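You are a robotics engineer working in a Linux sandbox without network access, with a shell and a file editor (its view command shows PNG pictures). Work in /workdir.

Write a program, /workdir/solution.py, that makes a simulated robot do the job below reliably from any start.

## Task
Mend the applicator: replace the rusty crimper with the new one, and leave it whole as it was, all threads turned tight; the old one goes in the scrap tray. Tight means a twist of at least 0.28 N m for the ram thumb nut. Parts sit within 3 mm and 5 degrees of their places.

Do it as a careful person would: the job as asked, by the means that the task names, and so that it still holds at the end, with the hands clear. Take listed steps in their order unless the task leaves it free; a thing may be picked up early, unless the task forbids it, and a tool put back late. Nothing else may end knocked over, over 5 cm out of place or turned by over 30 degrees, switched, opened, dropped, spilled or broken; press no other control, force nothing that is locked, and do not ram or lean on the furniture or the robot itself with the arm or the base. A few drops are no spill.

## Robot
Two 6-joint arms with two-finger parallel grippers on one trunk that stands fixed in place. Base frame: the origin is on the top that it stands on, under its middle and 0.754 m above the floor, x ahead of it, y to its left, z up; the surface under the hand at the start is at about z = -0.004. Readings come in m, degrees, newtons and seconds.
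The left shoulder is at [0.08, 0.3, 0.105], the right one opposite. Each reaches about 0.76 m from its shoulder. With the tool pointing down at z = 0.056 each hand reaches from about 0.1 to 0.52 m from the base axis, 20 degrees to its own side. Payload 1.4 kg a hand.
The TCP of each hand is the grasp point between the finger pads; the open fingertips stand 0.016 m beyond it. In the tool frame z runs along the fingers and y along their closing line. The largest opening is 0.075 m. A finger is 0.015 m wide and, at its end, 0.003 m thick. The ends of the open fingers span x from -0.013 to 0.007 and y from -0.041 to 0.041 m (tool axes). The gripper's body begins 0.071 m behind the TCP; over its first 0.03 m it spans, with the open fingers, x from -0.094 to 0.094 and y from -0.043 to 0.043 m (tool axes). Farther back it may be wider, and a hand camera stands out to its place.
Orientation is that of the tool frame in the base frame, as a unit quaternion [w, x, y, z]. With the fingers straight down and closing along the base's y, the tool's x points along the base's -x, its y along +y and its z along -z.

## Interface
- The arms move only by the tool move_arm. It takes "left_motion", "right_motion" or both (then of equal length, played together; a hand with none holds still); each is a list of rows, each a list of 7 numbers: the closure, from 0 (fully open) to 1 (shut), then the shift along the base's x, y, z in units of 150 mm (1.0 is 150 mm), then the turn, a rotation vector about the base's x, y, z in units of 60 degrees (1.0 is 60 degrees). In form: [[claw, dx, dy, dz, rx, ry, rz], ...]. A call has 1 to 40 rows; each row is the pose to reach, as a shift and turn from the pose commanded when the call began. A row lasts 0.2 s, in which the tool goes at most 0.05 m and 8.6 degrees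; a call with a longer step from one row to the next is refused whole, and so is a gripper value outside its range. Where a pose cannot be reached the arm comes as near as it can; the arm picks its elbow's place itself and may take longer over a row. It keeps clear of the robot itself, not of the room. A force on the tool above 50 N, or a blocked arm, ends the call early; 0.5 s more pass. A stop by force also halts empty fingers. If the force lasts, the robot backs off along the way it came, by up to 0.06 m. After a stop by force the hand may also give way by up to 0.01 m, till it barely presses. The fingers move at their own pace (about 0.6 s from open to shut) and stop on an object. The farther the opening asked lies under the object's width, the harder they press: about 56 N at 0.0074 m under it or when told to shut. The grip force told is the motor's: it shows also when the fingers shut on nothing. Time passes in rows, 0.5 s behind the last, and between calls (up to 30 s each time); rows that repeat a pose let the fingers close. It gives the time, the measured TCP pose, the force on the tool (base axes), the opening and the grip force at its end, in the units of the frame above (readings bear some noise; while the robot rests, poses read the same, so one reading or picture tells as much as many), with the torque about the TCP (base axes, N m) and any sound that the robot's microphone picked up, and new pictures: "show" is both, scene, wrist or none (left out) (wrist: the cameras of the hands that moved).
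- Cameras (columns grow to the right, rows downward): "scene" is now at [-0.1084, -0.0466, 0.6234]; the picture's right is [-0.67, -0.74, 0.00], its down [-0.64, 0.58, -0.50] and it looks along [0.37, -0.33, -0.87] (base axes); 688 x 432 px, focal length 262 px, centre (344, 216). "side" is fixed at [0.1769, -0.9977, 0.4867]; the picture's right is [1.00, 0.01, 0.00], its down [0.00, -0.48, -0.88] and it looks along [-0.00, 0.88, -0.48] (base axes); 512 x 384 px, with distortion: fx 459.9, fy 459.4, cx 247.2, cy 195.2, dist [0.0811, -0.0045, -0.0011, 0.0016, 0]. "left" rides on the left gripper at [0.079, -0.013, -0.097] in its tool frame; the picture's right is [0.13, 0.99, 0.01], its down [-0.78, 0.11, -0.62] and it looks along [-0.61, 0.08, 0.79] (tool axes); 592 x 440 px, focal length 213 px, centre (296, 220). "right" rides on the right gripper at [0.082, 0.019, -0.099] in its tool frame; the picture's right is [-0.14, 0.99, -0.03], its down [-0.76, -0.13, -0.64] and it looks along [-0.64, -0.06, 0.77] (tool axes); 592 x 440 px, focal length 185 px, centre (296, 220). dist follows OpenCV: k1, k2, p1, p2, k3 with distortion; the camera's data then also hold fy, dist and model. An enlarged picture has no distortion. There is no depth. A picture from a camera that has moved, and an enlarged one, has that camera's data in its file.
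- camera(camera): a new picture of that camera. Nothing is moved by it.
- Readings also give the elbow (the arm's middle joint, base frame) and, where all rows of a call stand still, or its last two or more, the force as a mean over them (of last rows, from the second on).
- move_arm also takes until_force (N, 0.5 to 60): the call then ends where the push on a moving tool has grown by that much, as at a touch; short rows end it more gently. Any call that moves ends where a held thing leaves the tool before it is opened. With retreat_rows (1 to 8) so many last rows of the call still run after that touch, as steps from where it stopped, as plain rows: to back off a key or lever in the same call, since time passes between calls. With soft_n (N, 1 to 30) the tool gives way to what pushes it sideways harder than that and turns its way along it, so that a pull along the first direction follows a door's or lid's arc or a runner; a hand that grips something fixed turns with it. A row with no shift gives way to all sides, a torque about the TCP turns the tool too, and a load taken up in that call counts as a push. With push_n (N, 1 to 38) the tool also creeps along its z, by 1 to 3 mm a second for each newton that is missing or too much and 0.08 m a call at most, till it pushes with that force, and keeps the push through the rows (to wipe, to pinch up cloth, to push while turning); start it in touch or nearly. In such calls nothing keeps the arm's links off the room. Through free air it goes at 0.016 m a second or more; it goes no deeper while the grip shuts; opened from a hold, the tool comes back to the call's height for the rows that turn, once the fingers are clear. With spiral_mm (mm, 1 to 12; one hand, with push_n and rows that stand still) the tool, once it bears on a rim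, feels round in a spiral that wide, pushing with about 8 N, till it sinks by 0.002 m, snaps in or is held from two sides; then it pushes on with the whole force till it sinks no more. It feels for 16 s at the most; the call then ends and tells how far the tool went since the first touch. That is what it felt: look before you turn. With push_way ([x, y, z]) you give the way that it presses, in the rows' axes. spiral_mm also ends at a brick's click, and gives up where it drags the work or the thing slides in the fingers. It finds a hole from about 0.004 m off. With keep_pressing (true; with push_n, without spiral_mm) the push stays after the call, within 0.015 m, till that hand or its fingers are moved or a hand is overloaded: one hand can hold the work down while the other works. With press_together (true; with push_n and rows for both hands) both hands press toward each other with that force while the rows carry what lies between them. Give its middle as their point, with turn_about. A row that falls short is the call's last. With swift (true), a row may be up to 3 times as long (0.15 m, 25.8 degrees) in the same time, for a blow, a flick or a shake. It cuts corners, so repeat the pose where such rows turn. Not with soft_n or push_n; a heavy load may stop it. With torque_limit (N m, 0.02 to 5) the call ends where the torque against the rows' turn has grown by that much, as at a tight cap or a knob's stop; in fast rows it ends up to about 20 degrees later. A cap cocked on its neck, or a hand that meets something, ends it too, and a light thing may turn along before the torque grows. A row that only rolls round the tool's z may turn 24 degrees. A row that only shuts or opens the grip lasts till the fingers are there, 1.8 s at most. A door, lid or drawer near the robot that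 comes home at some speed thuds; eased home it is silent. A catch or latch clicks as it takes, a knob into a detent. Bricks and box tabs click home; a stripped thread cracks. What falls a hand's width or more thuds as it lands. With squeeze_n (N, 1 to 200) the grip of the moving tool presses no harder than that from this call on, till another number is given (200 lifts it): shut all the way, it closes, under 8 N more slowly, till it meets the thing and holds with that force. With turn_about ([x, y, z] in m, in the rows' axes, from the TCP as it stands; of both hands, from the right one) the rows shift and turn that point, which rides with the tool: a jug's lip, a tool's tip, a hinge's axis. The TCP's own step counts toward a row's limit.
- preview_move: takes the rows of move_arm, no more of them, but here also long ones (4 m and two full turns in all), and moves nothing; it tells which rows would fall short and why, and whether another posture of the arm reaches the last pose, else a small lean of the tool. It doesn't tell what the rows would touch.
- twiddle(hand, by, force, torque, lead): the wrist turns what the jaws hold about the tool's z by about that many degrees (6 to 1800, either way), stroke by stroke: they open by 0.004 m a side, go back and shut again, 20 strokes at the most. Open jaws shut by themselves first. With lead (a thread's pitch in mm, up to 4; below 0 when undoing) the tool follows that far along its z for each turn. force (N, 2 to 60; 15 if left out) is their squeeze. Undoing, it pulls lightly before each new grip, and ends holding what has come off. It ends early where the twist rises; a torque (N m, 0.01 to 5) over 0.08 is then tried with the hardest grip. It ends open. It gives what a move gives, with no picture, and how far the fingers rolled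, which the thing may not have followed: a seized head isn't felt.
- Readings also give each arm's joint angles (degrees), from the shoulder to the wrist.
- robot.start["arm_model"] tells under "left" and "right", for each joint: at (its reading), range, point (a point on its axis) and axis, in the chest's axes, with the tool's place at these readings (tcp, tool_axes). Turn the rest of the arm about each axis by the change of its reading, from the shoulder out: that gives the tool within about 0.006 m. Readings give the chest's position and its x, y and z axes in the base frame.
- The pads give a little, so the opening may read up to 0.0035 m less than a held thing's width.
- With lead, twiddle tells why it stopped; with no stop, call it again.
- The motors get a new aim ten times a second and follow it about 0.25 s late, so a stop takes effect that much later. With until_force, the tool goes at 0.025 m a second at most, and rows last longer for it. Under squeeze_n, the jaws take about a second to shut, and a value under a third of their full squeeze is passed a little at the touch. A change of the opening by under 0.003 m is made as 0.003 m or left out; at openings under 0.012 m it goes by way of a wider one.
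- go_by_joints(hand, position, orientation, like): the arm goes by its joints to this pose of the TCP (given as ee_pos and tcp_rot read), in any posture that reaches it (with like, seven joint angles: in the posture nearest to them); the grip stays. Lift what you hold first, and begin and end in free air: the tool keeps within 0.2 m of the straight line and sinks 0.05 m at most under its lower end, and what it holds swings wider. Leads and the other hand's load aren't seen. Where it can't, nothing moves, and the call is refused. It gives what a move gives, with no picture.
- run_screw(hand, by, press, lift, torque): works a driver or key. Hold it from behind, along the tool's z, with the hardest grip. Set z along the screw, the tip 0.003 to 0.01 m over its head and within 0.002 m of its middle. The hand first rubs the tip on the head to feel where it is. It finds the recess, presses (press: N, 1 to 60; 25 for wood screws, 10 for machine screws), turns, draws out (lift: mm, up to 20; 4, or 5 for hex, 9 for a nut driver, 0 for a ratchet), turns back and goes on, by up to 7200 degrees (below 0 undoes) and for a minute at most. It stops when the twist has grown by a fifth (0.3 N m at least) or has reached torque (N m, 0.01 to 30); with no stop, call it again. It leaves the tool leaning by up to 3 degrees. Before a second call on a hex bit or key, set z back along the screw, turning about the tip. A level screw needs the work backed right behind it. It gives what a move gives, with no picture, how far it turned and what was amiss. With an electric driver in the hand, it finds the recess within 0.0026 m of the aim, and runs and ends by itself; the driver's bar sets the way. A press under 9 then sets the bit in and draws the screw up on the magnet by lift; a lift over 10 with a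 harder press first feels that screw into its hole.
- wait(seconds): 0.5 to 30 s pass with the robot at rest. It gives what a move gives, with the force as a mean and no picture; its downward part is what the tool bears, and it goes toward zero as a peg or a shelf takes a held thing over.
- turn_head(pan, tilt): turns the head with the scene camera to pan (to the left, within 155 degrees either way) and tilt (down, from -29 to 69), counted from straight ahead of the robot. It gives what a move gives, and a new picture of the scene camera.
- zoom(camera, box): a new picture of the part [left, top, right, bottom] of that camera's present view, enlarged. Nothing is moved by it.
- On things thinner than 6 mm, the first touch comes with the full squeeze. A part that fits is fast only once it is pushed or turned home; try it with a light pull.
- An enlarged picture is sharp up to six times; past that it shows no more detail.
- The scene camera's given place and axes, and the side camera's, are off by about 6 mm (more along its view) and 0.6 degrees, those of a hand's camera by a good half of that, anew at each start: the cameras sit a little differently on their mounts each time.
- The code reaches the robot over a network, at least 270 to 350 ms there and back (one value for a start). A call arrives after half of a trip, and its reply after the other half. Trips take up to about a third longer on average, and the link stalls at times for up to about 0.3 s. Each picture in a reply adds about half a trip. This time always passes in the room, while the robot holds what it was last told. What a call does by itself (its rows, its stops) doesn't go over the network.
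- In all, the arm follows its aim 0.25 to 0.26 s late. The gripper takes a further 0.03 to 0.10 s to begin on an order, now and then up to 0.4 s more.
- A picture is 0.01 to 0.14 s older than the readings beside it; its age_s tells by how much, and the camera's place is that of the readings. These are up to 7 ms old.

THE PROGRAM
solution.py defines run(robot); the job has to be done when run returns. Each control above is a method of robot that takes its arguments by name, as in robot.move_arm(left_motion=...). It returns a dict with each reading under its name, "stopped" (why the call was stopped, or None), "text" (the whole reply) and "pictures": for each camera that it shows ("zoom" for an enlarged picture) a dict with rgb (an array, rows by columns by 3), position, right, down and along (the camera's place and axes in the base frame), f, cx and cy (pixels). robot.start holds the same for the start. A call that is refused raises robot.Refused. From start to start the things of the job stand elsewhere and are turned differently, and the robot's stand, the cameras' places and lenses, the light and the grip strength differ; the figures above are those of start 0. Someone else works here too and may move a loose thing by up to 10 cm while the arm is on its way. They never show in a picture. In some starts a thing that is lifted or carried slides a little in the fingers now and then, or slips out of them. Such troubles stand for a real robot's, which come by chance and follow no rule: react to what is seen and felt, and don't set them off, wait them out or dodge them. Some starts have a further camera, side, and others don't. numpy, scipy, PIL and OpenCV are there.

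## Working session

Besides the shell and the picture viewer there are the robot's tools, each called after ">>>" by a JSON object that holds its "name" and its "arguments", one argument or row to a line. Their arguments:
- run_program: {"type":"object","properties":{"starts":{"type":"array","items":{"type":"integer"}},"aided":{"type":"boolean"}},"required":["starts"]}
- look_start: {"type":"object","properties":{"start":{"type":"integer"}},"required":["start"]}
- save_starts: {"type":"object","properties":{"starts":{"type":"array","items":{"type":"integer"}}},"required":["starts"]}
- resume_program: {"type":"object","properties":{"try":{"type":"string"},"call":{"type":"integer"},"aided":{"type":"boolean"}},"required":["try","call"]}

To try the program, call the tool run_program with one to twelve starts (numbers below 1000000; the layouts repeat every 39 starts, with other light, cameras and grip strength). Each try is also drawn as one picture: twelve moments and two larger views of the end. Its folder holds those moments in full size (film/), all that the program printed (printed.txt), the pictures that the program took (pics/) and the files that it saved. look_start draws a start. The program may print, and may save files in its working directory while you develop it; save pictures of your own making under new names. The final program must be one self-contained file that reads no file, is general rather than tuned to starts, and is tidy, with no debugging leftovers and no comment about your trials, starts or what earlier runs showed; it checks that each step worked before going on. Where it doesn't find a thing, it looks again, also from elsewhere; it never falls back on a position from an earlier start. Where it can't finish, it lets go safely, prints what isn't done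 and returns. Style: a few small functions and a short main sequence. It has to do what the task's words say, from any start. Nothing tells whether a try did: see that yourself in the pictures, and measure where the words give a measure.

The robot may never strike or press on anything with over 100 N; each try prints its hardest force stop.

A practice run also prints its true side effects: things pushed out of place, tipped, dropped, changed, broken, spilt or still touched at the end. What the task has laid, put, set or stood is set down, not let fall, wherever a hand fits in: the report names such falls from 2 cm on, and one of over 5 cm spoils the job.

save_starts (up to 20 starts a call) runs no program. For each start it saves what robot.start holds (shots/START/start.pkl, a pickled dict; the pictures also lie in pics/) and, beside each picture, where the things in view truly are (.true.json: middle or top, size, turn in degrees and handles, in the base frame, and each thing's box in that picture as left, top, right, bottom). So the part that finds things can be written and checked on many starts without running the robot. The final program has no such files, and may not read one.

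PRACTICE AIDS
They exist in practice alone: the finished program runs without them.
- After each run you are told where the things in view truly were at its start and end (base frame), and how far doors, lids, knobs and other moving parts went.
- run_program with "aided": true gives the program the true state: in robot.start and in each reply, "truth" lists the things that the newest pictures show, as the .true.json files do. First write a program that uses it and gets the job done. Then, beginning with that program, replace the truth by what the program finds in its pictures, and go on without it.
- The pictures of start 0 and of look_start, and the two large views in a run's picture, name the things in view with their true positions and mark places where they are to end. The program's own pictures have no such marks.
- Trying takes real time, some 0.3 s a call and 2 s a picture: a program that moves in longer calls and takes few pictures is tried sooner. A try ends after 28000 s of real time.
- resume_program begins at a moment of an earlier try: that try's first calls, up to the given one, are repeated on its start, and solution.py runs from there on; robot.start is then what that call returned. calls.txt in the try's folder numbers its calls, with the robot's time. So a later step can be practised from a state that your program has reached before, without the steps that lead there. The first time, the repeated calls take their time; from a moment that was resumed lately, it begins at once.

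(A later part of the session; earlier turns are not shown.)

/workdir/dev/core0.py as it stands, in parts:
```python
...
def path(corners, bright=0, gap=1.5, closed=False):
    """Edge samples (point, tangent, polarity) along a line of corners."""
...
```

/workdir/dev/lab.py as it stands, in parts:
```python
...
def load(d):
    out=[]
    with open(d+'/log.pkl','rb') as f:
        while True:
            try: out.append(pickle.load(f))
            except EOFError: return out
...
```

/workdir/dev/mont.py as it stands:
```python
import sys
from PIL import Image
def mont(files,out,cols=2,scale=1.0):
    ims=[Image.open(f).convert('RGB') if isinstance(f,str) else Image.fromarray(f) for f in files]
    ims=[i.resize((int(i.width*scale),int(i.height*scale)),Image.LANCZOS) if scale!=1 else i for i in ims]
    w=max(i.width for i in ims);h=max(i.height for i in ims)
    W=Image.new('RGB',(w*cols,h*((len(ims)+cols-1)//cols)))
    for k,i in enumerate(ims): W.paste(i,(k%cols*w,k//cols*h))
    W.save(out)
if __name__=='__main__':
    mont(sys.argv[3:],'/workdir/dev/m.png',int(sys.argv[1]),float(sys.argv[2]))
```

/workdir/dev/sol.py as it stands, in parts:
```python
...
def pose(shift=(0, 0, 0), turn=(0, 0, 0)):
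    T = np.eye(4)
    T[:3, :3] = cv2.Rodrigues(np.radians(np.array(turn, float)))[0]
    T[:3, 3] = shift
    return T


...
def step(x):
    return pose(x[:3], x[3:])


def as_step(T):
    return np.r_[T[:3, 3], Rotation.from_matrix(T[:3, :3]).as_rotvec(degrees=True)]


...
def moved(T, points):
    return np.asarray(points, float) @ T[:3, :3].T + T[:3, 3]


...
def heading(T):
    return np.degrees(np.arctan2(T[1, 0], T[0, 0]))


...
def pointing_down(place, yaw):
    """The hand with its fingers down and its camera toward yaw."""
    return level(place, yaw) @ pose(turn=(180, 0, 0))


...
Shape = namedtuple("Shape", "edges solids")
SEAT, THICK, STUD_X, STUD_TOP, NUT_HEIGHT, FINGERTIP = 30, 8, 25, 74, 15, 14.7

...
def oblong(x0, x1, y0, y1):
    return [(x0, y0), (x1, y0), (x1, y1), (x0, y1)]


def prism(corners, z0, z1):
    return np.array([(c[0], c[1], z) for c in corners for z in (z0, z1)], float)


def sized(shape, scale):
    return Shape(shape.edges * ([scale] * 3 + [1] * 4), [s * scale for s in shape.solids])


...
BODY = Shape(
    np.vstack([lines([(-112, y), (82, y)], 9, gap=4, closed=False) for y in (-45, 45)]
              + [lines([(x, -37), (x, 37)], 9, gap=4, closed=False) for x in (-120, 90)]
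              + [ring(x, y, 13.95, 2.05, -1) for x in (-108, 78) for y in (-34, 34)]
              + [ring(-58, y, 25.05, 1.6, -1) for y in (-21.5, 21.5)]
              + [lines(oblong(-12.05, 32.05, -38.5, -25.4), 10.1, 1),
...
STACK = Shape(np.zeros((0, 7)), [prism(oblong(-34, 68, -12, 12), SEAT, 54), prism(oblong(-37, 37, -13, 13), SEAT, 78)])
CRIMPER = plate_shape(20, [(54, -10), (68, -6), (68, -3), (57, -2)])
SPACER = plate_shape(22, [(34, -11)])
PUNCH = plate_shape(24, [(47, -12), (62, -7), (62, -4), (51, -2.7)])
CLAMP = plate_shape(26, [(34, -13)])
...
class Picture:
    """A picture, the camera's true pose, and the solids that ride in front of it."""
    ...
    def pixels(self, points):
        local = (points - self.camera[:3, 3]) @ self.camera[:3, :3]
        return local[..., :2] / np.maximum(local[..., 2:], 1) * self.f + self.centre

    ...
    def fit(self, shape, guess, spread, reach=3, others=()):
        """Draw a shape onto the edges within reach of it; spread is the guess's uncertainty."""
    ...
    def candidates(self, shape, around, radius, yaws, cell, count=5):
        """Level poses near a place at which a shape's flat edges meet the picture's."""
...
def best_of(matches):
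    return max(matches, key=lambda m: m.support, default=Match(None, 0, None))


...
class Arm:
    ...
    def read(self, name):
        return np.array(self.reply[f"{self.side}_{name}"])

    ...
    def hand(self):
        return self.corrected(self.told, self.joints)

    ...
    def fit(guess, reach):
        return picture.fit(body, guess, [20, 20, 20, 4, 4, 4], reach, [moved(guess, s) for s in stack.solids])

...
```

```bash
cd /workdir && cat runs/010_start2/printed.txt | cut -c1-260; ls runs/010_start2 runs/010_start2/pics; tail -30 runs/010_start2/calls.txt | cut -c1-150; cat dev/ba1.py; sed -n 1,150p dev/core0.py
```

```text
clamp 7 t 527.1 [-0.2  0.   0.3  0.   0.  -0.2] F [-0.7 -0.2  0.1] T [ 0.02 -0.03  0.01] gap 25.8 51.8 
 up 11 t 532.2 [ 0.1 -0.4 33.   0.1 -0.  -0.2] F [ 0.2  0.1 -3. ] T [ 0.04 -0.05 -0.04] gap 25.8 51.8 
 down 19 t 554.5 [-0.4  0.2  0.7  0.1  0.2 -0. ] F [ 1.9 -0.6  2.1] T [ 0.03 -0.04  0.06] gap 25.8 51.8 
punch 33 t 592.4 [-0.5 -0.5 -0.1 -0.   0.  -0. ] F [-0.5  0.3 -0.6] T [ 0.04 -0.02  0.01] gap 24.0 52.5 
 up 37 t 598.1 [-0.1  0.2 38.3 -0.1  0.3  0.1] F [-0.5 -0.6 -2.9] T [ 0.02 -0.05  0.04] gap 24.0 52.2 
 down 46 t 609.0 [ 0.9 -0.5 49.6 -0.4 -0.   0.1] F [ 0.9 -0.2 -0.3] T [ 0.02  0.   -0.01] gap 24.0 52.2 left hand out of reach, approached as far as the arm can: row 1 (row 1: the arm would meet the robot's body; short by 0.004 m and 1.0 degrees)
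spacer 59 t 638.6 [-0.1  0.   0.5 -0.2  0.4 -0. ] F [-1.1 -0.4  0.4] T [ 0.04 -0.01  0.  ] gap 21.4 51.8 
 up 63 t 644.6 [-0.4  0.  48.4 -0.1 -0.   0.1] F [-0.1 -0.1 -1.1] T [-0.01 -0.01  0.  ] gap 21.4 51.8 
 down 68 t 655.7 [-1.2 -0.7  1.1 -0.1  0.3 -0. ] F [-1.1 -0.8  3. ] T [ 0.05 -0.04  0.05] gap 21.4 52.3 
rusty 79 t 682.9 [-0.6  0.1  0.5 -0.1  0.4 -0. ] F [-0.7 -0.2 -0.8] T [0.06 0.04 0.  ] gap 19.7 51.8 
 up 83 t 689.4 [ 0.2 -0.1 55.1 -0.2  0.4  0.1] F [-1.5 -1.1 -4.2] T [ 0.02 -0.04  0.01] gap 19.7 51.7 
 down 90 t 709.3 [-1.  -1.6 -0.8 -0.   0.  -0.2] F [-1.6 -1.3  2.6] T [-0.04 -0.02 -0.04] gap 19.7 52.4 
kept bare at call 95
143.0636806488037
runs/010_start2:
bare.pkl
calls.txt
film
film.png
log.pkl
looks.pkl
pics
printed.txt
solution.py

runs/010_start2/pics:
265_zoom.json
265_zoom.png
270_zoom.json
270_zoom.png
274_zoom.json
274_zoom.png
285_zoom.json
285_zoom.png
290_zoom.json
290_zoom.png
298_zoom.json
298_zoom.png
302_zoom.json
302_zoom.png
314_zoom.json
314_zoom.png
318_zoom.json
318_zoom.png
326_zoom.json
326_zoom.png
330_zoom.json
330_zoom.png
337_zoom.json
337_zoom.png
342_zoom.json
342_zoom.png
347_zoom.json
347_zoom.png
351_zoom.json
351_zoom.png
361_zoom.json
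361_zoom.png
365_zoom.json
365_zoom.png
367_zoom.json
367_zoom.png
369_zoom.json
369_zoom.png
371_zoom.json
371_zoom.png
373_zoom.json
373_zoom.png
292 676.4 s move_arm
293 677.8 s move_arm
294 681.5 s move_arm
295 682.9 s move_arm
296 683.2 s zoom
297 685.3 s move_arm
298 687.0 s move_arm
299 689.4 s move_arm
300 689.8 s zoom
301 694.4 s move_arm
302 696.7 s move_arm
303 700.3 s move_arm
304 704.0 s move_arm
305 707.6 s move_arm
306 709.3 s move_arm
307 710.8 s move_arm
308 712.6 s move_arm
309 713.0 s zoom
310 715.0 s move_arm
311 716.6 s move_arm
312 725.3 s move_arm
313 725.6 s zoom
314 728.9 s move_arm
315 729.2 s zoom
316 732.1 s move_arm
317 732.4 s zoom
318 735.5 s move_arm
319 735.8 s zoom
320 739.4 s move_arm
321 739.8 s zoom
from base0 import *
import base0
def refine(V,build,P,reaches=(6,5,4,3,3,3),sig=3,spread=[20]*3+[5]*3,verbose=True):
    names=list(P);P=dict(P);P00=np.array([P[n] for n in names])
    for reach in reaches:
        G,S=build(P);E=np.vstack(list(G.values()));lab=np.concatenate([[g]*len(e) for g,e in G.items()])
        dE=[(np.vstack(list(build(dict(P,**{n:P[n]+.01}))[0].values()))-E)[:,:3] for n in names]
        A=np.eye(len(names))/sig**2;b=A@(P00-[P[n] for n in names]);st={}
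        for v in V:
            pic=v['pic'];ok=pic.visible(v['T'],E,S,v['oth']);e=E[ok]
            f=fit(pic,e,v['T'],spread,(reach,));T=v['T']=f['T'];v['fit']=f
            off=lambda T,X:((pic.pixels(moved(T,X))-f['uv'])*f['normal']).sum(1)
            r=off(T,e[:,:3])
            Jx=np.array([(off(T@step(.01*u),e[:,:3])-r)/.01 for u in np.eye(6)]).T
            Jp=np.array([(off(T,e[:,:3]+d[ok])-r)/.01 for d in dE]).T
            w=np.sqrt(f['weight'])[:,None];Jx*=w;Jp*=w;rw=r*w[:,0]
            Jp-=Jx@np.linalg.lstsq(Jx,Jp,rcond=1e-4)[0]
            A+=Jp.T@Jp;b-=Jp.T@rw
            for g in G: st.setdefault(g,[]).extend(r[lab[ok]==g])
        d=np.linalg.solve(A,b)
        for n,x in zip(names,d):P[n]+=x
    if verbose: print({g:(round(float(np.mean(np.abs(r)<1.2)),2),round(float(np.median(np.abs(r))),2)) for g,r in st.items() if len(r)})
    return P
if __name__=='__main__':
    V=pickle.load(open('v005.pkl','rb'));R=[]
    P0.update(hx0=-78,hx1=-66,hy=14,hz=41,sri=2,sro=3.8,ry=13,rz=25)
    for s in(0,4,5,7):
        P=refine([v for v in V if v['s']==s],lambda P:base(P,(P['n0'],P['n1'])),dict(P0,n0=77.3,n1=77.3),(8,6,6,5,4,3,3,3))
        R.append(P)
    for n in R[0]: print(n,np.round([P[n] for P in R],2),end=' ')
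    print([round(v['fit']['support'],2).item() for v in V])
    pickle.dump(V,open('v005b.pkl','wb'))
import cv2
import numpy as np
from scipy.optimize import least_squares
from scipy.spatial import ConvexHull
from scipy.spatial.transform import Rotation
inv, norm = np.linalg.inv, np.linalg.norm

def pose(shift=(0, 0, 0), turn=(0, 0, 0)):
    T = np.eye(4)
    T[:3, :3] = cv2.Rodrigues(np.radians(np.array(turn, float)))[0]
    T[:3, 3] = shift
    return T

def step(x): return pose(x[:3], x[3:])

def as_step(T):
    return np.r_[T[:3, 3], Rotation.from_matrix(T[:3, :3]).as_rotvec(degrees=True)]

def moved(T, points):
    return np.asarray(points, float) @ T[:3, :3].T + T[:3, 3]

def path(corners, bright=0, gap=1.5, closed=False):
    """Edge samples (point, tangent, polarity) along a line of corners."""
    corners = np.array(corners, float)
    rows = []
    for a, b in zip(corners, np.roll(corners, -1, 0) if closed else corners[1:]):
        n = max(1, int(norm(b - a) / gap))
        rows += [[*(a + (b - a) * (i + .5) / n), *((b - a) / norm(b - a)), bright] for i in range(n)]
    return np.array(rows)

def ring(x, y, z, radius, bright=0, n=20):
    a = np.arange(n) * 2 * np.pi / n
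    c, s, o = np.cos(a), np.sin(a), np.zeros(n)
    return np.c_[x + radius * c, y + radius * s, o + z, -s, c, o, o + bright]

def box(x0, x1, y0, y1, z0, z1):
    return np.array([(x, y, z) for x in (x0, x1) for y in (y0, y1) for z in (z0, z1)], float)

def hidden(points, solids, margin):
    """Which points (camera frame) lie behind any of the convex solids."""
    out = np.zeros(len(points), bool)
    for solid in solids:
        planes = ConvexHull(solid).equations
        eye = planes[:, 3] - margin
        here = points @ planes[:, :3].T + eye
        cross = here / (here - eye + 1e-12)
        enter = np.where(here > 0, np.where(eye < 0, cross, 2), 0).max(1)
        leave = np.where((here <= 0) & (eye > 0), cross, 1).min(1)
        out |= enter < leave
    return out

class Picture:
    def __init__(self, data):
        self.rgb = data["rgb"]
        self.image = cv2.GaussianBlur(self.rgb.astype("f4"), (0, 0), 0.8)
        self.f, self.centre = data["f"], np.array([data["cx"], data["cy"]]) - .5
        self.size = np.array(self.rgb.shape[1::-1])
        self.pose = np.eye(4)
        self.pose[:3, :3] = Rotation.from_matrix(np.c_[data["right"], data["down"], data["along"]]).as_matrix()
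        self.pose[:3, 3] = 1000 * np.array(data["position"])

    def pixels(self, points):
        return points[..., :2] / np.maximum(points[..., 2:], 1) * self.f + self.centre

    def sample(self, uv):
        return cv2.remap(self.image, uv.astype("f4"), None, cv2.INTER_LINEAR, borderMode=cv2.BORDER_REPLICATE)

    def trace(self, T, edges):
        uv = self.pixels(moved(T, edges[:, :3]))
        along = self.pixels(moved(T, edges[:, :3] + .1 * edges[:, 3:6])) - uv
        along /= norm(along, axis=1, keepdims=True) + 1e-9
        return uv, along[:, ::-1] * [1, -1]

    def visible(self, T, edges, own, others=()):
        points = moved(T, edges[:, :3])
        uv = self.pixels(points)
        ok = np.all((uv > 4) & (uv < self.size - 5), 1)
        return ok & ~hidden(points, [moved(T, s) for s in own], -.3) & ~hidden(points, others, 1.5)

    def steps(self, uv, normal, bright, reach):
        """Where, and how strongly, the colour steps along each normal."""
        offsets = np.arange(-reach - 2, reach + 3.)
        line = uv[:, None] + offsets[:, None] * normal[:, None]
        side = (normal[:, ::-1] * [1, -1])[:, None]
        colour = sum(self.sample(line + k * side) for k in (-1, 0, 1)) / 3
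        slope = colour[:, 2:] - colour[:, :-2]
        size = norm(slope, axis=2)
        a, b, c = size[:, :-2], size[:, 1:-1], size[:, 2:]
        peak = (b > a) & (b >= c) & (slope[:, 1:-1].sum(2) * bright[:, None] >= 0)
        where = offsets[2:-2] + np.clip((c - a) / (4 * b - 2 * a - 2 * c + 1e-6), -.5, .5)
        contrast = b / (colour[:, 2:-2].mean(2) + 40)
        return where, peak * np.clip((contrast - .04) / .2, 0, 1)

def fit(pic, edges, T0, spread, reaches=(10, 5, 3), x=None):
    x = np.zeros(6) if x is None else x
    prior = np.diag(1 / np.array(spread, float) ** 2)
    for reach in reaches:
        uv, normal = pic.trace(T0 @ step(x), edges)
        where, strength = pic.steps(uv, normal, edges[:, 6], reach)
        offset = lambda x: ((pic.pixels(moved(T0 @ step(x), edges[:, :3])) - uv) * normal).sum(1)
        J = np.array([offset(x + .01 * e) / .01 for e in np.eye(6)]).T
        rows = np.arange(len(edges))
        for width in reach * np.array([.6, .5, .4, .3, .25, .25]):
            miss = where - offset(x)[:, None]
            weight = strength / (1 + (miss / width) ** 2) ** 2
            best = weight.argmax(1)
            miss, weight = miss[rows, best], weight[rows, best]
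            info = J.T @ (J * weight[:, None]) / 1.5 ** 2
            x = x + np.linalg.solve(info + prior, J.T @ (weight * miss) / 1.5 ** 2 - prior @ x)
    good = (abs(miss) < 1.2) & (weight > .02)
    return dict(T=T0 @ step(x), x=x, info=info, support=good.mean(), uv=uv + normal * where[rows, best][:, None], normal=normal, weight=weight, good=good, miss=miss)

def responses(image, blur=1.5):
    """Edge strength of a picture in eight directions."""
    gx, gy = (cv2.Sobel(image, -1, *d, scale=.25) for d in ((1, 0), (0, 1)))
    level = image.mean(2) + 40
    out = []
    for a in np.arange(8) * np.pi / 8:
        across = norm(gx * np.cos(a) + gy * np.sin(a), axis=2) - 1.5 * norm(gy * np.cos(a) - gx * np.sin(a), axis=2)
        r = cv2.dilate(np.clip((across / level - .02) / .12, 0, 1).astype("f4"), np.ones((3, 3)))
        out.append(cv2.GaussianBlur(r, (0, 0), blur))
    return out

def votes(maps, uv, normal, reach):
    """Mean edge response for every shift of the traced edges."""
    total = np.zeros((2 * reach + 1,) * 2, "f4")
    bins = np.round(np.arctan2(normal[:, 1], normal[:, 0]) * 8 / np.pi).astype(int) % 8
    for (u, v), k in zip(np.round(uv).astype(int), bins):
        total += maps[k][v:v + 2 * reach + 1, u:u + 2 * reach + 1]
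    return total / len(uv)

def coarse(pic, edges, T, reach=60):
    maps = [np.pad(m, reach + 100) for m in responses(pic.image, 2)]
    best = (-1,)
    for yaw in (-4, -2, 0, 2, 4):
        for k in (.96, .98, 1, 1.02, 1.04):
            G = T @ pose(turn=(0, 0, yaw)); G[:3, 3] *= k
            uv, normal = pic.trace(G, edges)
            v = votes(maps, uv + 100, normal, reach)
            if v.max() > best[0]: best = (v.max(), G, uv + np.array(np.unravel_index(v.argmax(), v.shape))[::-1] - reach)
    _, G, uv = best
    r = least_squares(lambda x: (pic.pixels(moved(G @ step(x), edges[::5, :3])) - uv[::5]).ravel(), np.zeros(6))
    return G @ step(r.x)

def overlay(pic, T, edges, good=None, k=1, im=None):
    if im is None: im = cv2.resize(pic.rgb, None, fx=k, fy=k, interpolation=cv2.INTER_CUBIC)
    uv = (pic.pixels(moved(T, edges[:, :3])) + .5) * k - .5
    for i, p in enumerate(uv):
        cv2.circle(im, tuple(np.round(p).astype(int).tolist()), 0 if k == 1 else 1, (0, 255, 0) if good is None or good[i] else (255, 0, 0), -1)
    return im
```

```bash
cd /workdir && P=runs/010_start2/pics; python3 dev/mont.py 4 0.6 $P/{265,270,274,285,290,298,302,314,318,326,330,337,342,347,351,361}_zoom.png; python3 -c "
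from PIL import Image; print(Image.open('dev/m.png').size, Image.open('$P/265_zoom.png').size)"
```

```text
(1420, 1056) (592, 440)
```

View /workdir/dev/m.png

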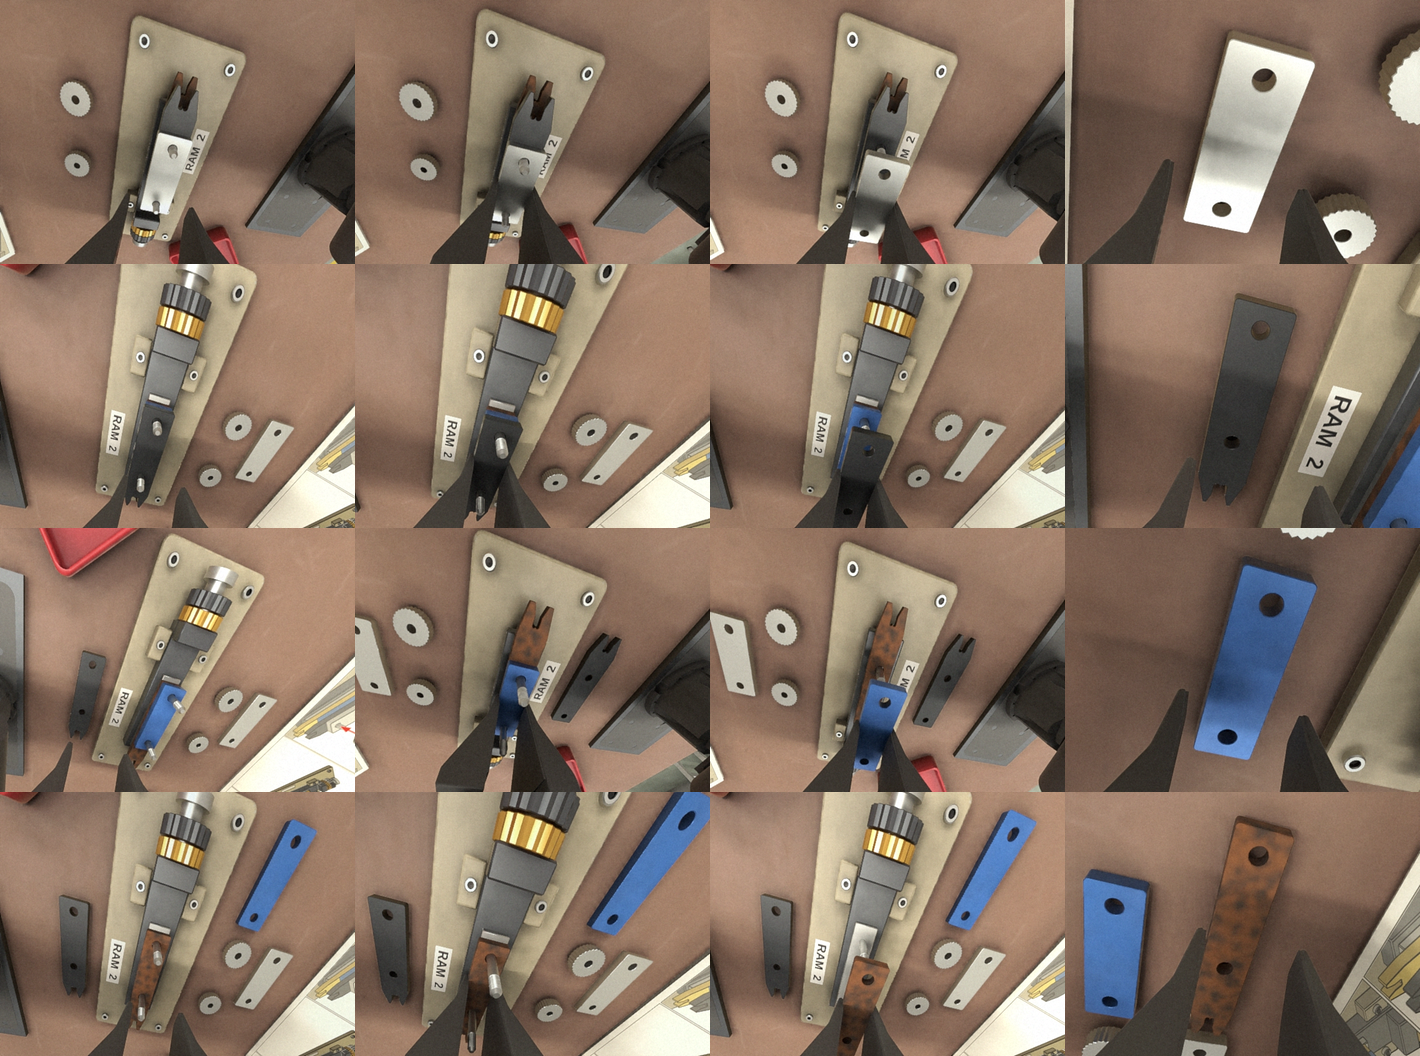

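```bash
cd /workdir && P=runs/010_start2/pics; python3 dev/mont.py 3 0.85 $P/{365,367,369,371,373,351}_zoom.png
```

```text
(no output)
```

View /workdir/dev/m.png

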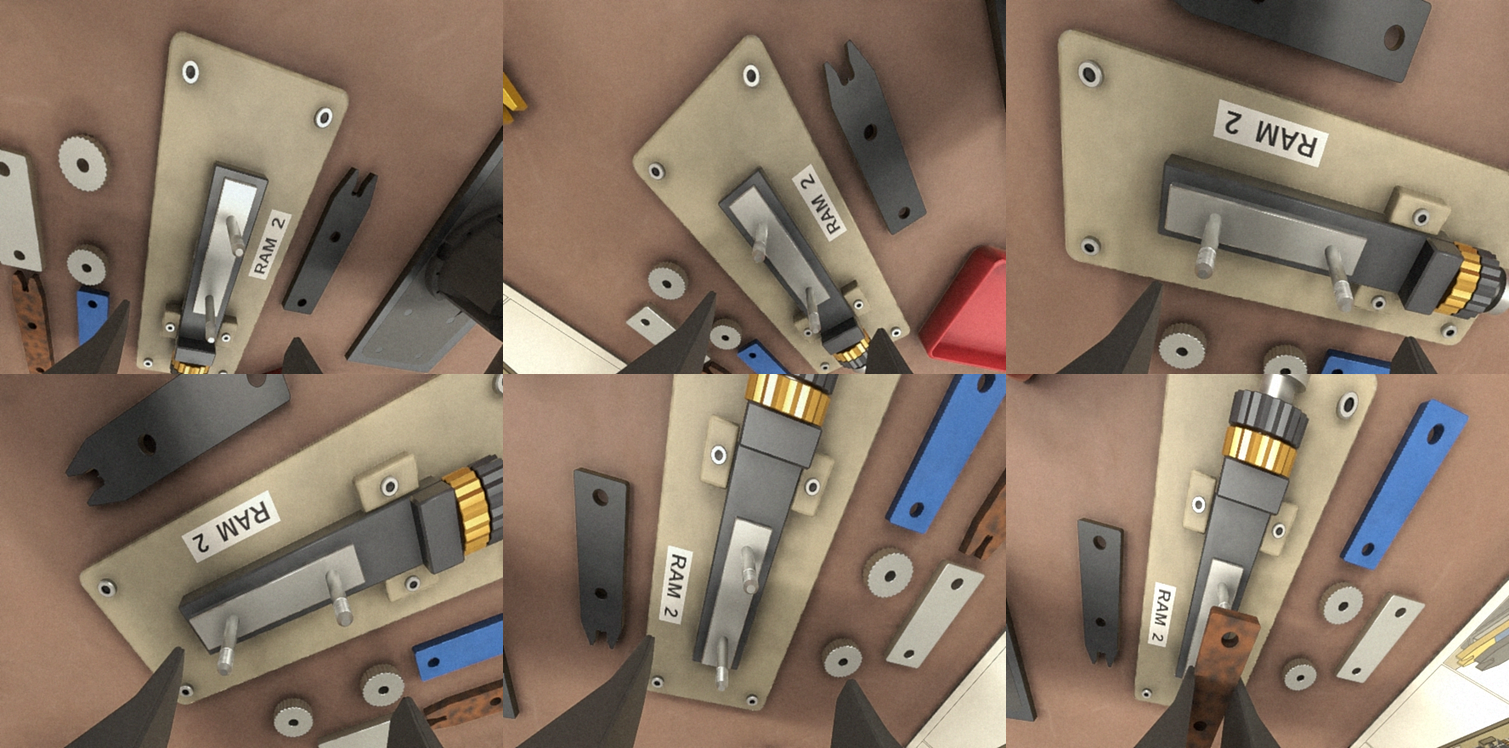

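```bash
cd /workdir/dev && cat > off.py <<'EOF'
"""offline helpers: load the looks of a run as sol.Picture objects"""
import sys,pickle,glob,json; sys.path.insert(0,'/workdir/dev')
import numpy as np, cv2, sol
from sol import *
from lab import load,rdpic,save
from mont import mont
np.set_printoptions(precision=2,suppress=True,linewidth=200)
def looks(d):
    d=glob.glob(f'/workdir/runs/{d}*')[0]
    L=load(d); fs=[f for f in sorted(glob.glob(d+'/pics/*.png'),key=lambda f:int(f.split('/')[-1].split('_')[0])) if not f.split('/')[-1].startswith('000_')]
    by={};i=0
    for n,name,kw,r in L[1:]:
        for c in r['pictures']: by[n]=(fs[i],r['pictures'][c]); i+=1
    out=[]
    with open(d+'/looks.pkl','rb') as f:
        while True:
            try: q=pickle.load(f)
            except EOFError: break
            data=dict(by[q['n']][1]);data['rgb']=cv2.imread(by[q['n']][0])[:,:,::-1].copy()
            p=Picture(data,q['camera'],q['screens']);p.rgb=data['rgb'];p.tag=q['tag'];p.n=q['n'];p.hand=q['hand'];p.file=by[q['n']][0];out.append(p)
    return out
def draw(p,pts,k=1,im=None,col=(0,255,0)):
    if im is None: im=cv2.resize(p.rgb,None,fx=k,fy=k,interpolation=cv2.INTER_CUBIC)
    for q in (p.pixels(np.asarray(pts,float))+.5)*k-.5:
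        if abs(q).max()<1e4: cv2.circle(im,tuple(np.round(q).astype(int).tolist()),0 if k<2 else 1,col,-1)
    return im
def crop(p,im,pts,k,m=15,size=None):
    uv=(p.pixels(np.asarray(pts,float))+.5)*k
    a=np.clip(uv.min(0)-m*k,0,None).astype(int);b=(uv.max(0)+m*k).astype(int)
    c=im[a[1]:b[1],a[0]:b[0]]
    if size: s=size/max(c.shape[:2]); c=cv2.resize(c,None,fx=s,fy=s,interpolation=cv2.INTER_AREA)
    return c
def show(ims,cols=3,s=1): mont(ims,'/workdir/dev/m.png',cols,s)
EOF
cat > t4.py <<'EOF'
from off import *
V=looks('010');d,m=pickle.load(open('/workdir/runs/010_start2/bare.pkl','rb'));body,k=m['body'],m['k']
ims=[]
for p in V[-5:]:
    M=p.fit(sized(BODY,k),body,[2,2,2,.5,.5,.5],3)
    print(p.tag,round(M.support,2),as_step(inv(body)@M.pose))
    B=M.pose
    # view of the vertical plane through each stud, facing the camera
    for x in(-25,25):
        c=moved(B,(x*k,0,0));u=p.camera[:3,3]-c;u[2]=0;u/=norm(u);s=np.cross([0,0,1],u)
        a=np.arange(-8,8,.1);z=np.arange(90,24,-.1)
        P=c+k*(a[None,:,None]*s+z[:,None,None]*B[:3,2])
        im=cv2.remap(p.rgb,p.pixels(P).astype('f4'),None,cv2.INTER_CUBIC)
        for zz in range(30,90,5): r=int((90-zz)*10);im[r,:10+10*(zz%10==0)]=(0,255,0)
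        im[::20,50]=im[::20,110]=im[::20,80]=(255,0,0)
        ims.append(im); print('  elev',np.degrees(np.arctan2(p.camera[2,3]-c[2]-74,norm((p.camera[:3,3]-c)[:2]))).round())
show(ims,10)
EOF
python3 t4.py
```

```text
('studs',) 0.99 [ 0.12 -0.21 -0.    0.01  0.01  0.2 ]
  elev 52.0
  elev 68.0
('studs',) 0.96 [ 0.66  0.49  0.57  0.05  0.1  -0.28]
  elev 53.0
  elev 67.0
('studs',) 0.98 [ 0.31  0.43  0.57  0.11  0.04 -0.29]
  elev 56.0
  elev 61.0
('studs',) 0.99 [ 0.16  0.32  0.16  0.05 -0.02 -0.29]
  elev 63.0
  elev 57.0
('studs',) 1.0 [ 0.45 -0.54 -0.77 -0.25 -0.26 -0.29]
  elev 68.0
  elev 52.0
```

View /workdir/dev/m.png

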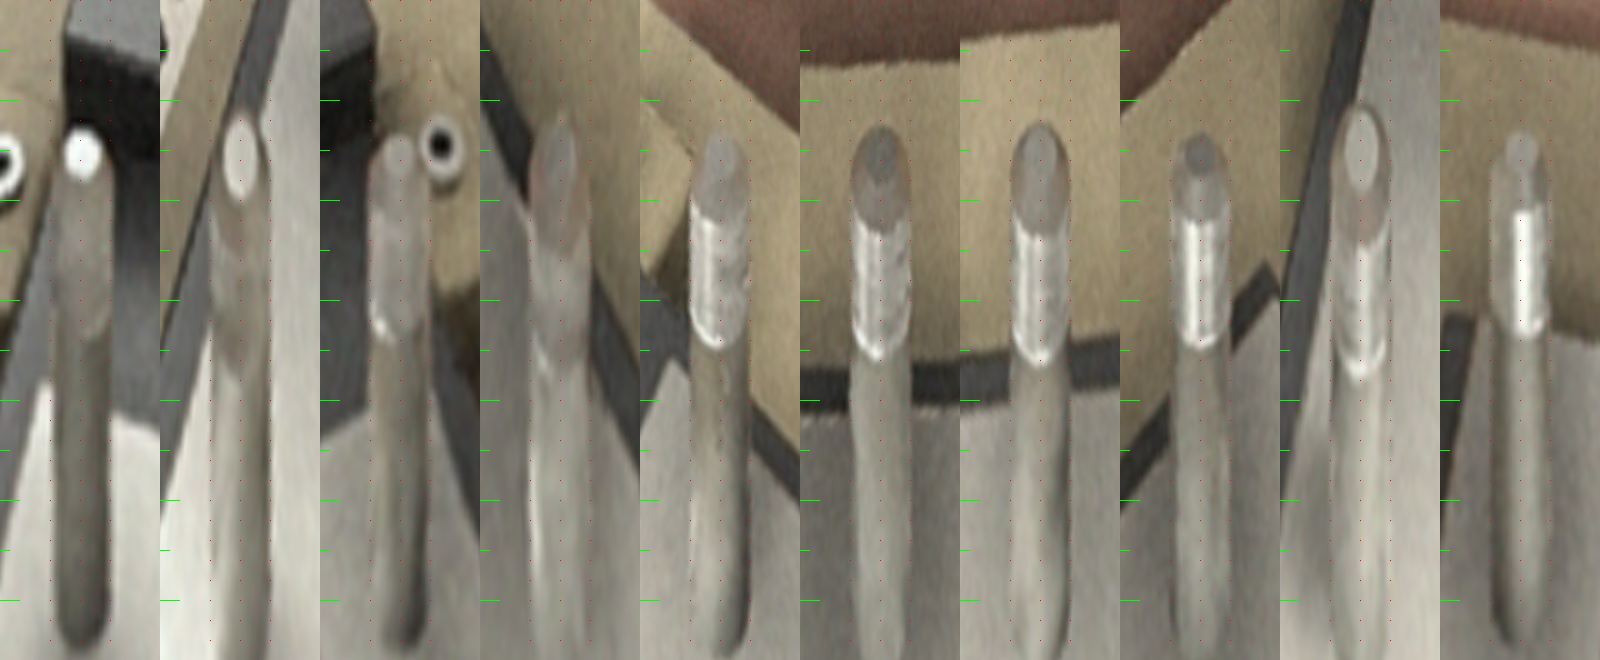

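```bash
cd /workdir/dev && cat > t4.py <<'EOF'
from off import *
V=looks('010');d,m=pickle.load(open('/workdir/runs/010_start2/bare.pkl','rb'));body,k=m['body'],m['k']
SH=dict(clamp=CLAMP,punch=PUNCH,spacer=SPACER,rusty=CRIMPER)
parks=dict(zip(SH,m['parks']))
def rect(p,T,z):
    x=np.arange(-40,74,.125);y=np.arange(18,-18,-.125)
    P=moved(T,k*np.stack(np.broadcast_arrays(x[None],y[:,None],z),-1).reshape(-1,3)).reshape(len(y),len(x),3)
    return cv2.remap(p.rgb,p.pixels(P).astype('f4'),None,cv2.INTER_CUBIC)
ims=[]
for p,name in [(V[3],'clamp'),(V[11],'spacer'),(V[7],'punch'),(V[-2],'punch'),(V[-4],'punch'),(V[15],'rusty'),(V[10],'rusty0'),(V[9],'rusty0')]:
    if name=='rusty0': name='rusty';g=body@pose((0,0,30*k))
    else: g=body@pose((*parks[name],0))
    sh=sized(SH[name],k)
    c=p.candidates(sh,g[:3,3],10,heading(g)+np.arange(-10,11,2),1)+[g]
    M=best_of(p.fit(sh,q,[3,3,1,.3,.3,3],3) for q in c)
    print(name,round(M.support,2),as_step(inv(g)@M.pose))
    im=rect(p,M.pose,8)
    for e in SH[name].edges: cv2.circle(im,(int(round((e[0]+40)*8)),int(round((18-e[1])*8))),1,(0,255,0),-1)
    ims.append(im)
show(ims,2)
EOF
python3 t4.py
```

```text
clamp 0.96 [ 1.74 -0.74  0.22  0.07  0.27 -0.07]
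spacer 0.92 [ 2.6  -1.67  0.81  0.12  0.37 -0.7 ]
punch 0.88 [-0.02  1.13 -0.37  0.04  0.24  0.97]
punch 0.87 [ 0.54  0.11 -1.07  0.    0.07  0.6 ]
punch 0.91 [ 0.58  0.25 -0.52  0.04  0.02  0.38]
rusty 0.87 [-0.44 -1.4  -0.72 -0.06 -0.07 -0.45]
rusty 0.67 [ 0.75  0.21 -0.21  0.01  0.01  0.  ]
rusty 0.53 [ 1.01 -0.01  0.77 -0.02  0.02 -0.02]
```

View /workdir/dev/m.png

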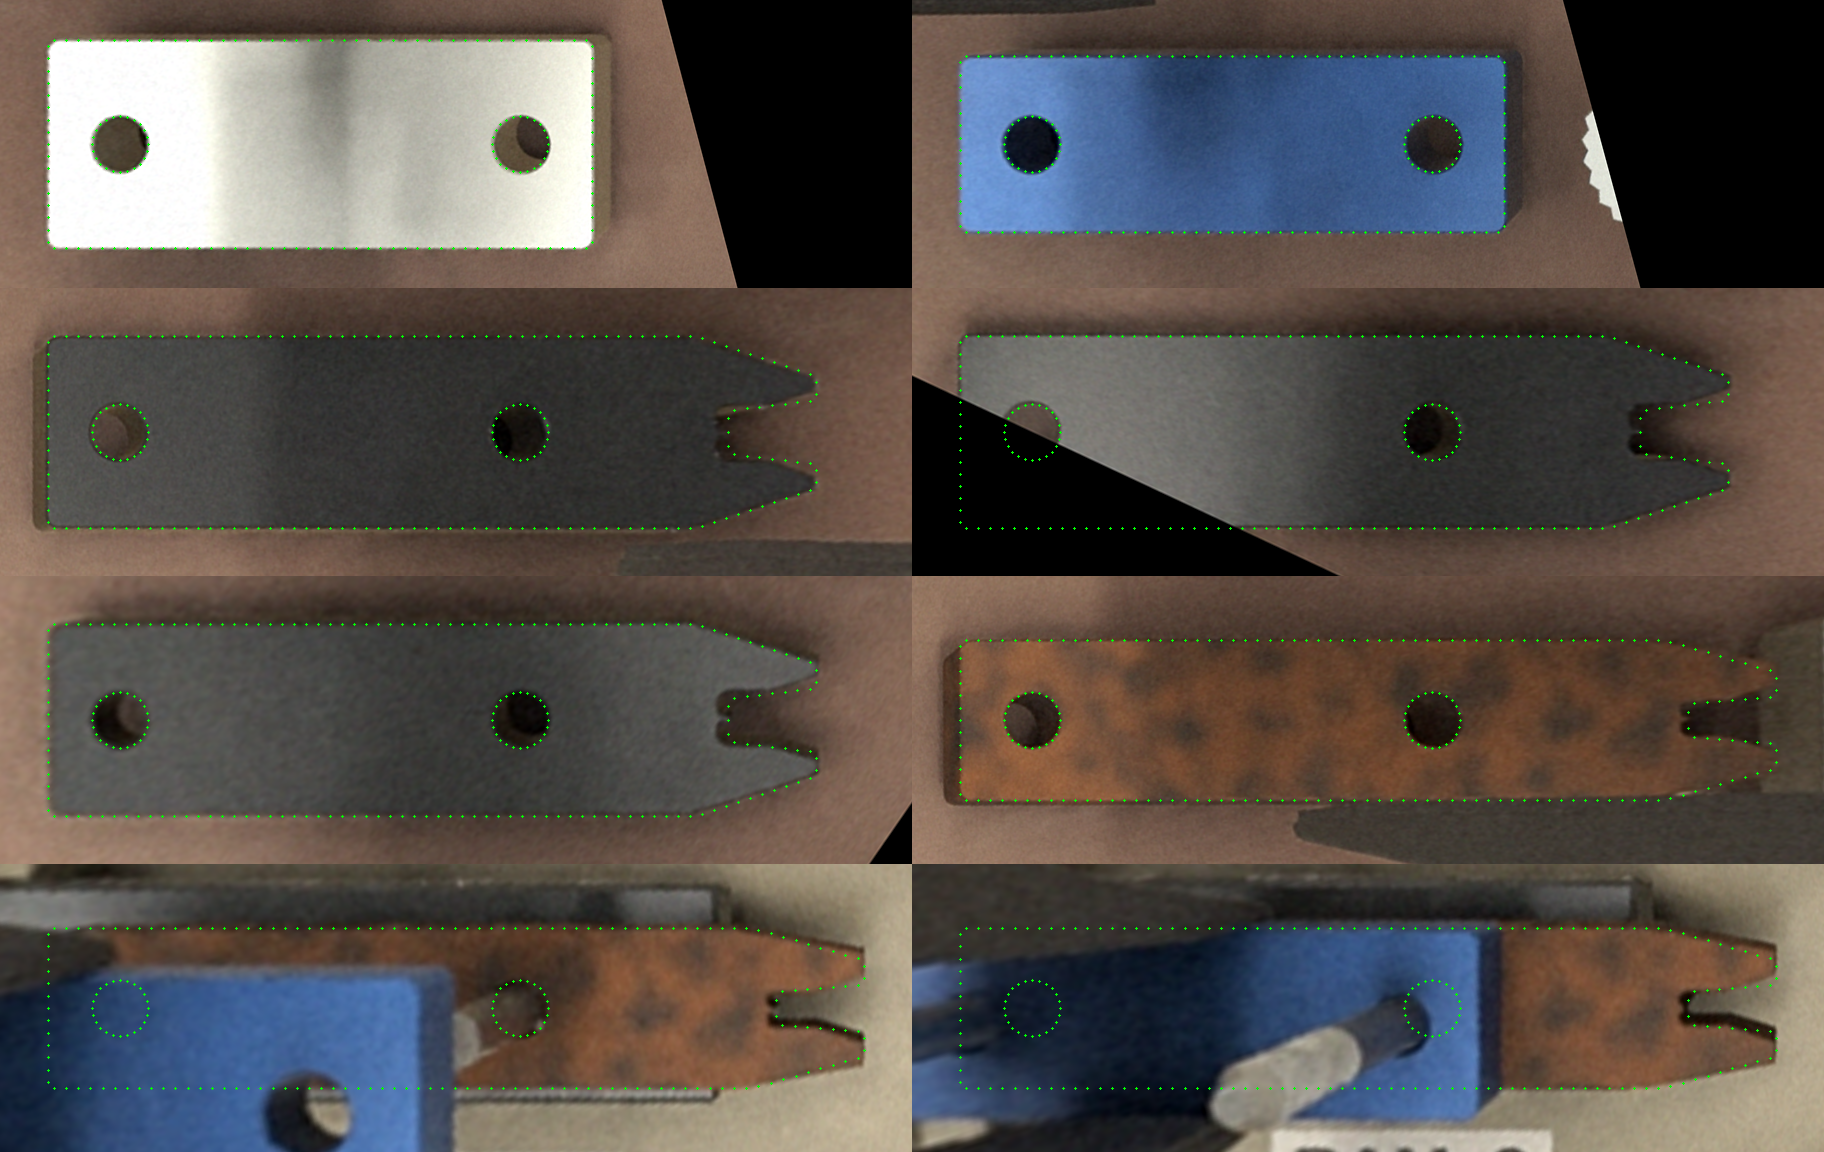

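```bash
cd /workdir/dev && python3 - <<'EOF'
s=open('sol.py').read()
s=s.replace("[(54, -10), (68, -6), (68, -3), (57, -2)]","[(52, -10), (68, -7), (68, -3.8), (64, -2.5), (56.3, -1.8)]")
s=s.replace("[(47, -12), (62, -7), (62, -4), (51, -2.7)]","[(46, -12), (62, -7.1), (62, -5.8), (58, -4.3), (49.8, -3.3)]")
s=s.replace("30, 8, 25, 74, 15, 14.7","30, 8, 25, 74.5, 15, 14.7")
open('sol.py','w').write(s)
EOF
cat > t4.py <<'EOF'
from off import *
V=looks('010');d,m=pickle.load(open('/workdir/runs/010_start2/bare.pkl','rb'));body,k=m['body'],m['k']
SH=dict(clamp=CLAMP,punch=PUNCH,spacer=SPACER,rusty=CRIMPER)
ims=[]
for p in V:
    if p.tag[0] not in('held','grip'): continue
    name=p.tag[1];i=list(SH).index(name);sh=sized(SH[name],k)
    G=pointing_down((0,0,1.5+FINGERTIP),(0,180,0,180)[i]);g=p.hand@inv(G)
    studs=[moved(body,prism(oblong(x-3,x+3,-3,3),30,75)*k) for x in(-25,25)]
    R=[p.fit(sh,g@step(np.random.randn(6)*[1,.3,1,.5,1,.5]*j),[3,1,3,2,4,2],3,studs) for j in(0,1,1,1)]
    M=R[0]
    B=p.fit(sized(BODY,k),body,[1,1,1,.3,.3,.3],3,[moved(M.pose,s) for s in sh.solids]+[moved(body,s*k) for s in STACK.solids])
    print(p.tag,round(M.support,2),'inhand',as_step(inv(g)@M.pose),'sd',np.sqrt(np.diag(inv(M.info))),'scatter',np.std([as_step(inv(g)@r.pose) for r in R],0))
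    print('      body',round(B.support,2),as_step(inv(body)@B.pose),'plate in body',as_step(inv(B.pose)@M.pose)-[0,0,(54-8*i)*k,0,0,0])
    im=draw(p,moved(M.pose,sh.edges[:,:3]),3);ims.append(crop(p,im,moved(M.pose,sh.edges[:,:3]),3,10,600))
show(ims,8)
EOF
python3 t4.py
```

```text
('grip', 'clamp') 0.98 inhand [ 1.35  0.37  1.57 -0.74 -0.78  0.21] sd [0.61 0.6  1.2  2.77 0.75 0.37] scatter [0.07 0.08 0.15 0.35 0.04 0.02]
      body 1.0 [ 0.33 -0.08  0.57 -0.02  0.    0.  ] plate in body [ 0.86  0.23  0.99 -0.79 -0.64  0.05]
('held', 'clamp') 0.98 inhand [ 2.04  0.3   2.75 -0.77 -1.56  0.43] sd [0.55 0.35 0.79 1.62 0.6  0.24] scatter [0.1  0.04 0.14 0.17 0.1  0.01]
      body 1.0 [ 0.7   0.16  0.63 -0.01  0.01 -0.05] plate in body [ 1.54  0.41 35.02 -0.77 -1.42  0.3 ]
('grip', 'punch') 0.97 inhand [-0.52  0.2  -0.11 -0.24 -0.09 -0.25] sd [0.91 0.85 1.73 4.1  0.78 0.28] scatter [0.74 0.47 1.41 0.54 0.73 0.27]
      body 1.0 [-0.63 -0.64  0.27 -0.11 -0.12 -0.03] plate in body [ 0.44  0.07 -0.94 -0.22  0.08 -0.23]
('held', 'punch') 0.94 inhand [-0.83  0.09  0.45 -0.29 -0.33 -0.13] sd [0.8  0.56 1.07 2.76 0.87 0.29] scatter [0.07 0.04 0.08 0.19 0.09 0.02]
      body 1.0 [-1.05 -0.4  -0.09 -0.08 -0.11  0.03] plate in body [-0.07  0.1  38.32 -0.53 -0.26 -0.14]
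('grip', 'spacer') 0.96 inhand [ 3.45  0.72  4.58 -1.3  -3.13  0.29] sd [0.95 0.81 1.67 3.71 1.05 0.46] scatter [0.07 0.06 0.13 0.21 0.06 0.05]
      body 1.0 [ 0.7   0.08  0.84 -0.01 -0.   -0.08] plate in body [ 2.94  0.65  3.94 -1.61 -3.27  0.38]
('held', 'spacer') 0.89 inhand [ 0.49 -0.07  0.62  0.4   0.39 -0.2 ] sd [0.71 0.51 1.04 2.28 0.78 0.3 ] scatter [1.52 0.37 1.24 0.45 0.34 0.01]
      body 1.0 [0.51 0.05 0.44 0.01 0.06 0.07] plate in body [ 0.01 -0.14 48.5   0.46  0.33 -0.11]
('grip', 'rusty') 0.96 inhand [-1.9  -0.29  2.16  0.71  1.04 -0.38] sd [1.07 1.99 4.45 6.01 5.83 1.87] scatter [0.06 0.07 0.14 0.11 0.26 0.08]
      body 0.99 [-1.26 -0.46  0.44 -0.06 -0.14  0.02] plate in body [-1.16 -0.91  1.7   0.29  1.2  -0.43]
('held', 'rusty') 0.92 inhand [-2.37 -0.58  2.61  1.06  1.77  0.47] sd [0.79 0.65 1.12 3.34 0.9  0.33] scatter [0.12 0.07 0.15 0.21 0.15 0.03]
      body 1.0 [-1.16 -0.84 -0.19 -0.1  -0.07  0.06] plate in body [-1.24 -0.01 57.86  0.75  1.74  0.52]
```

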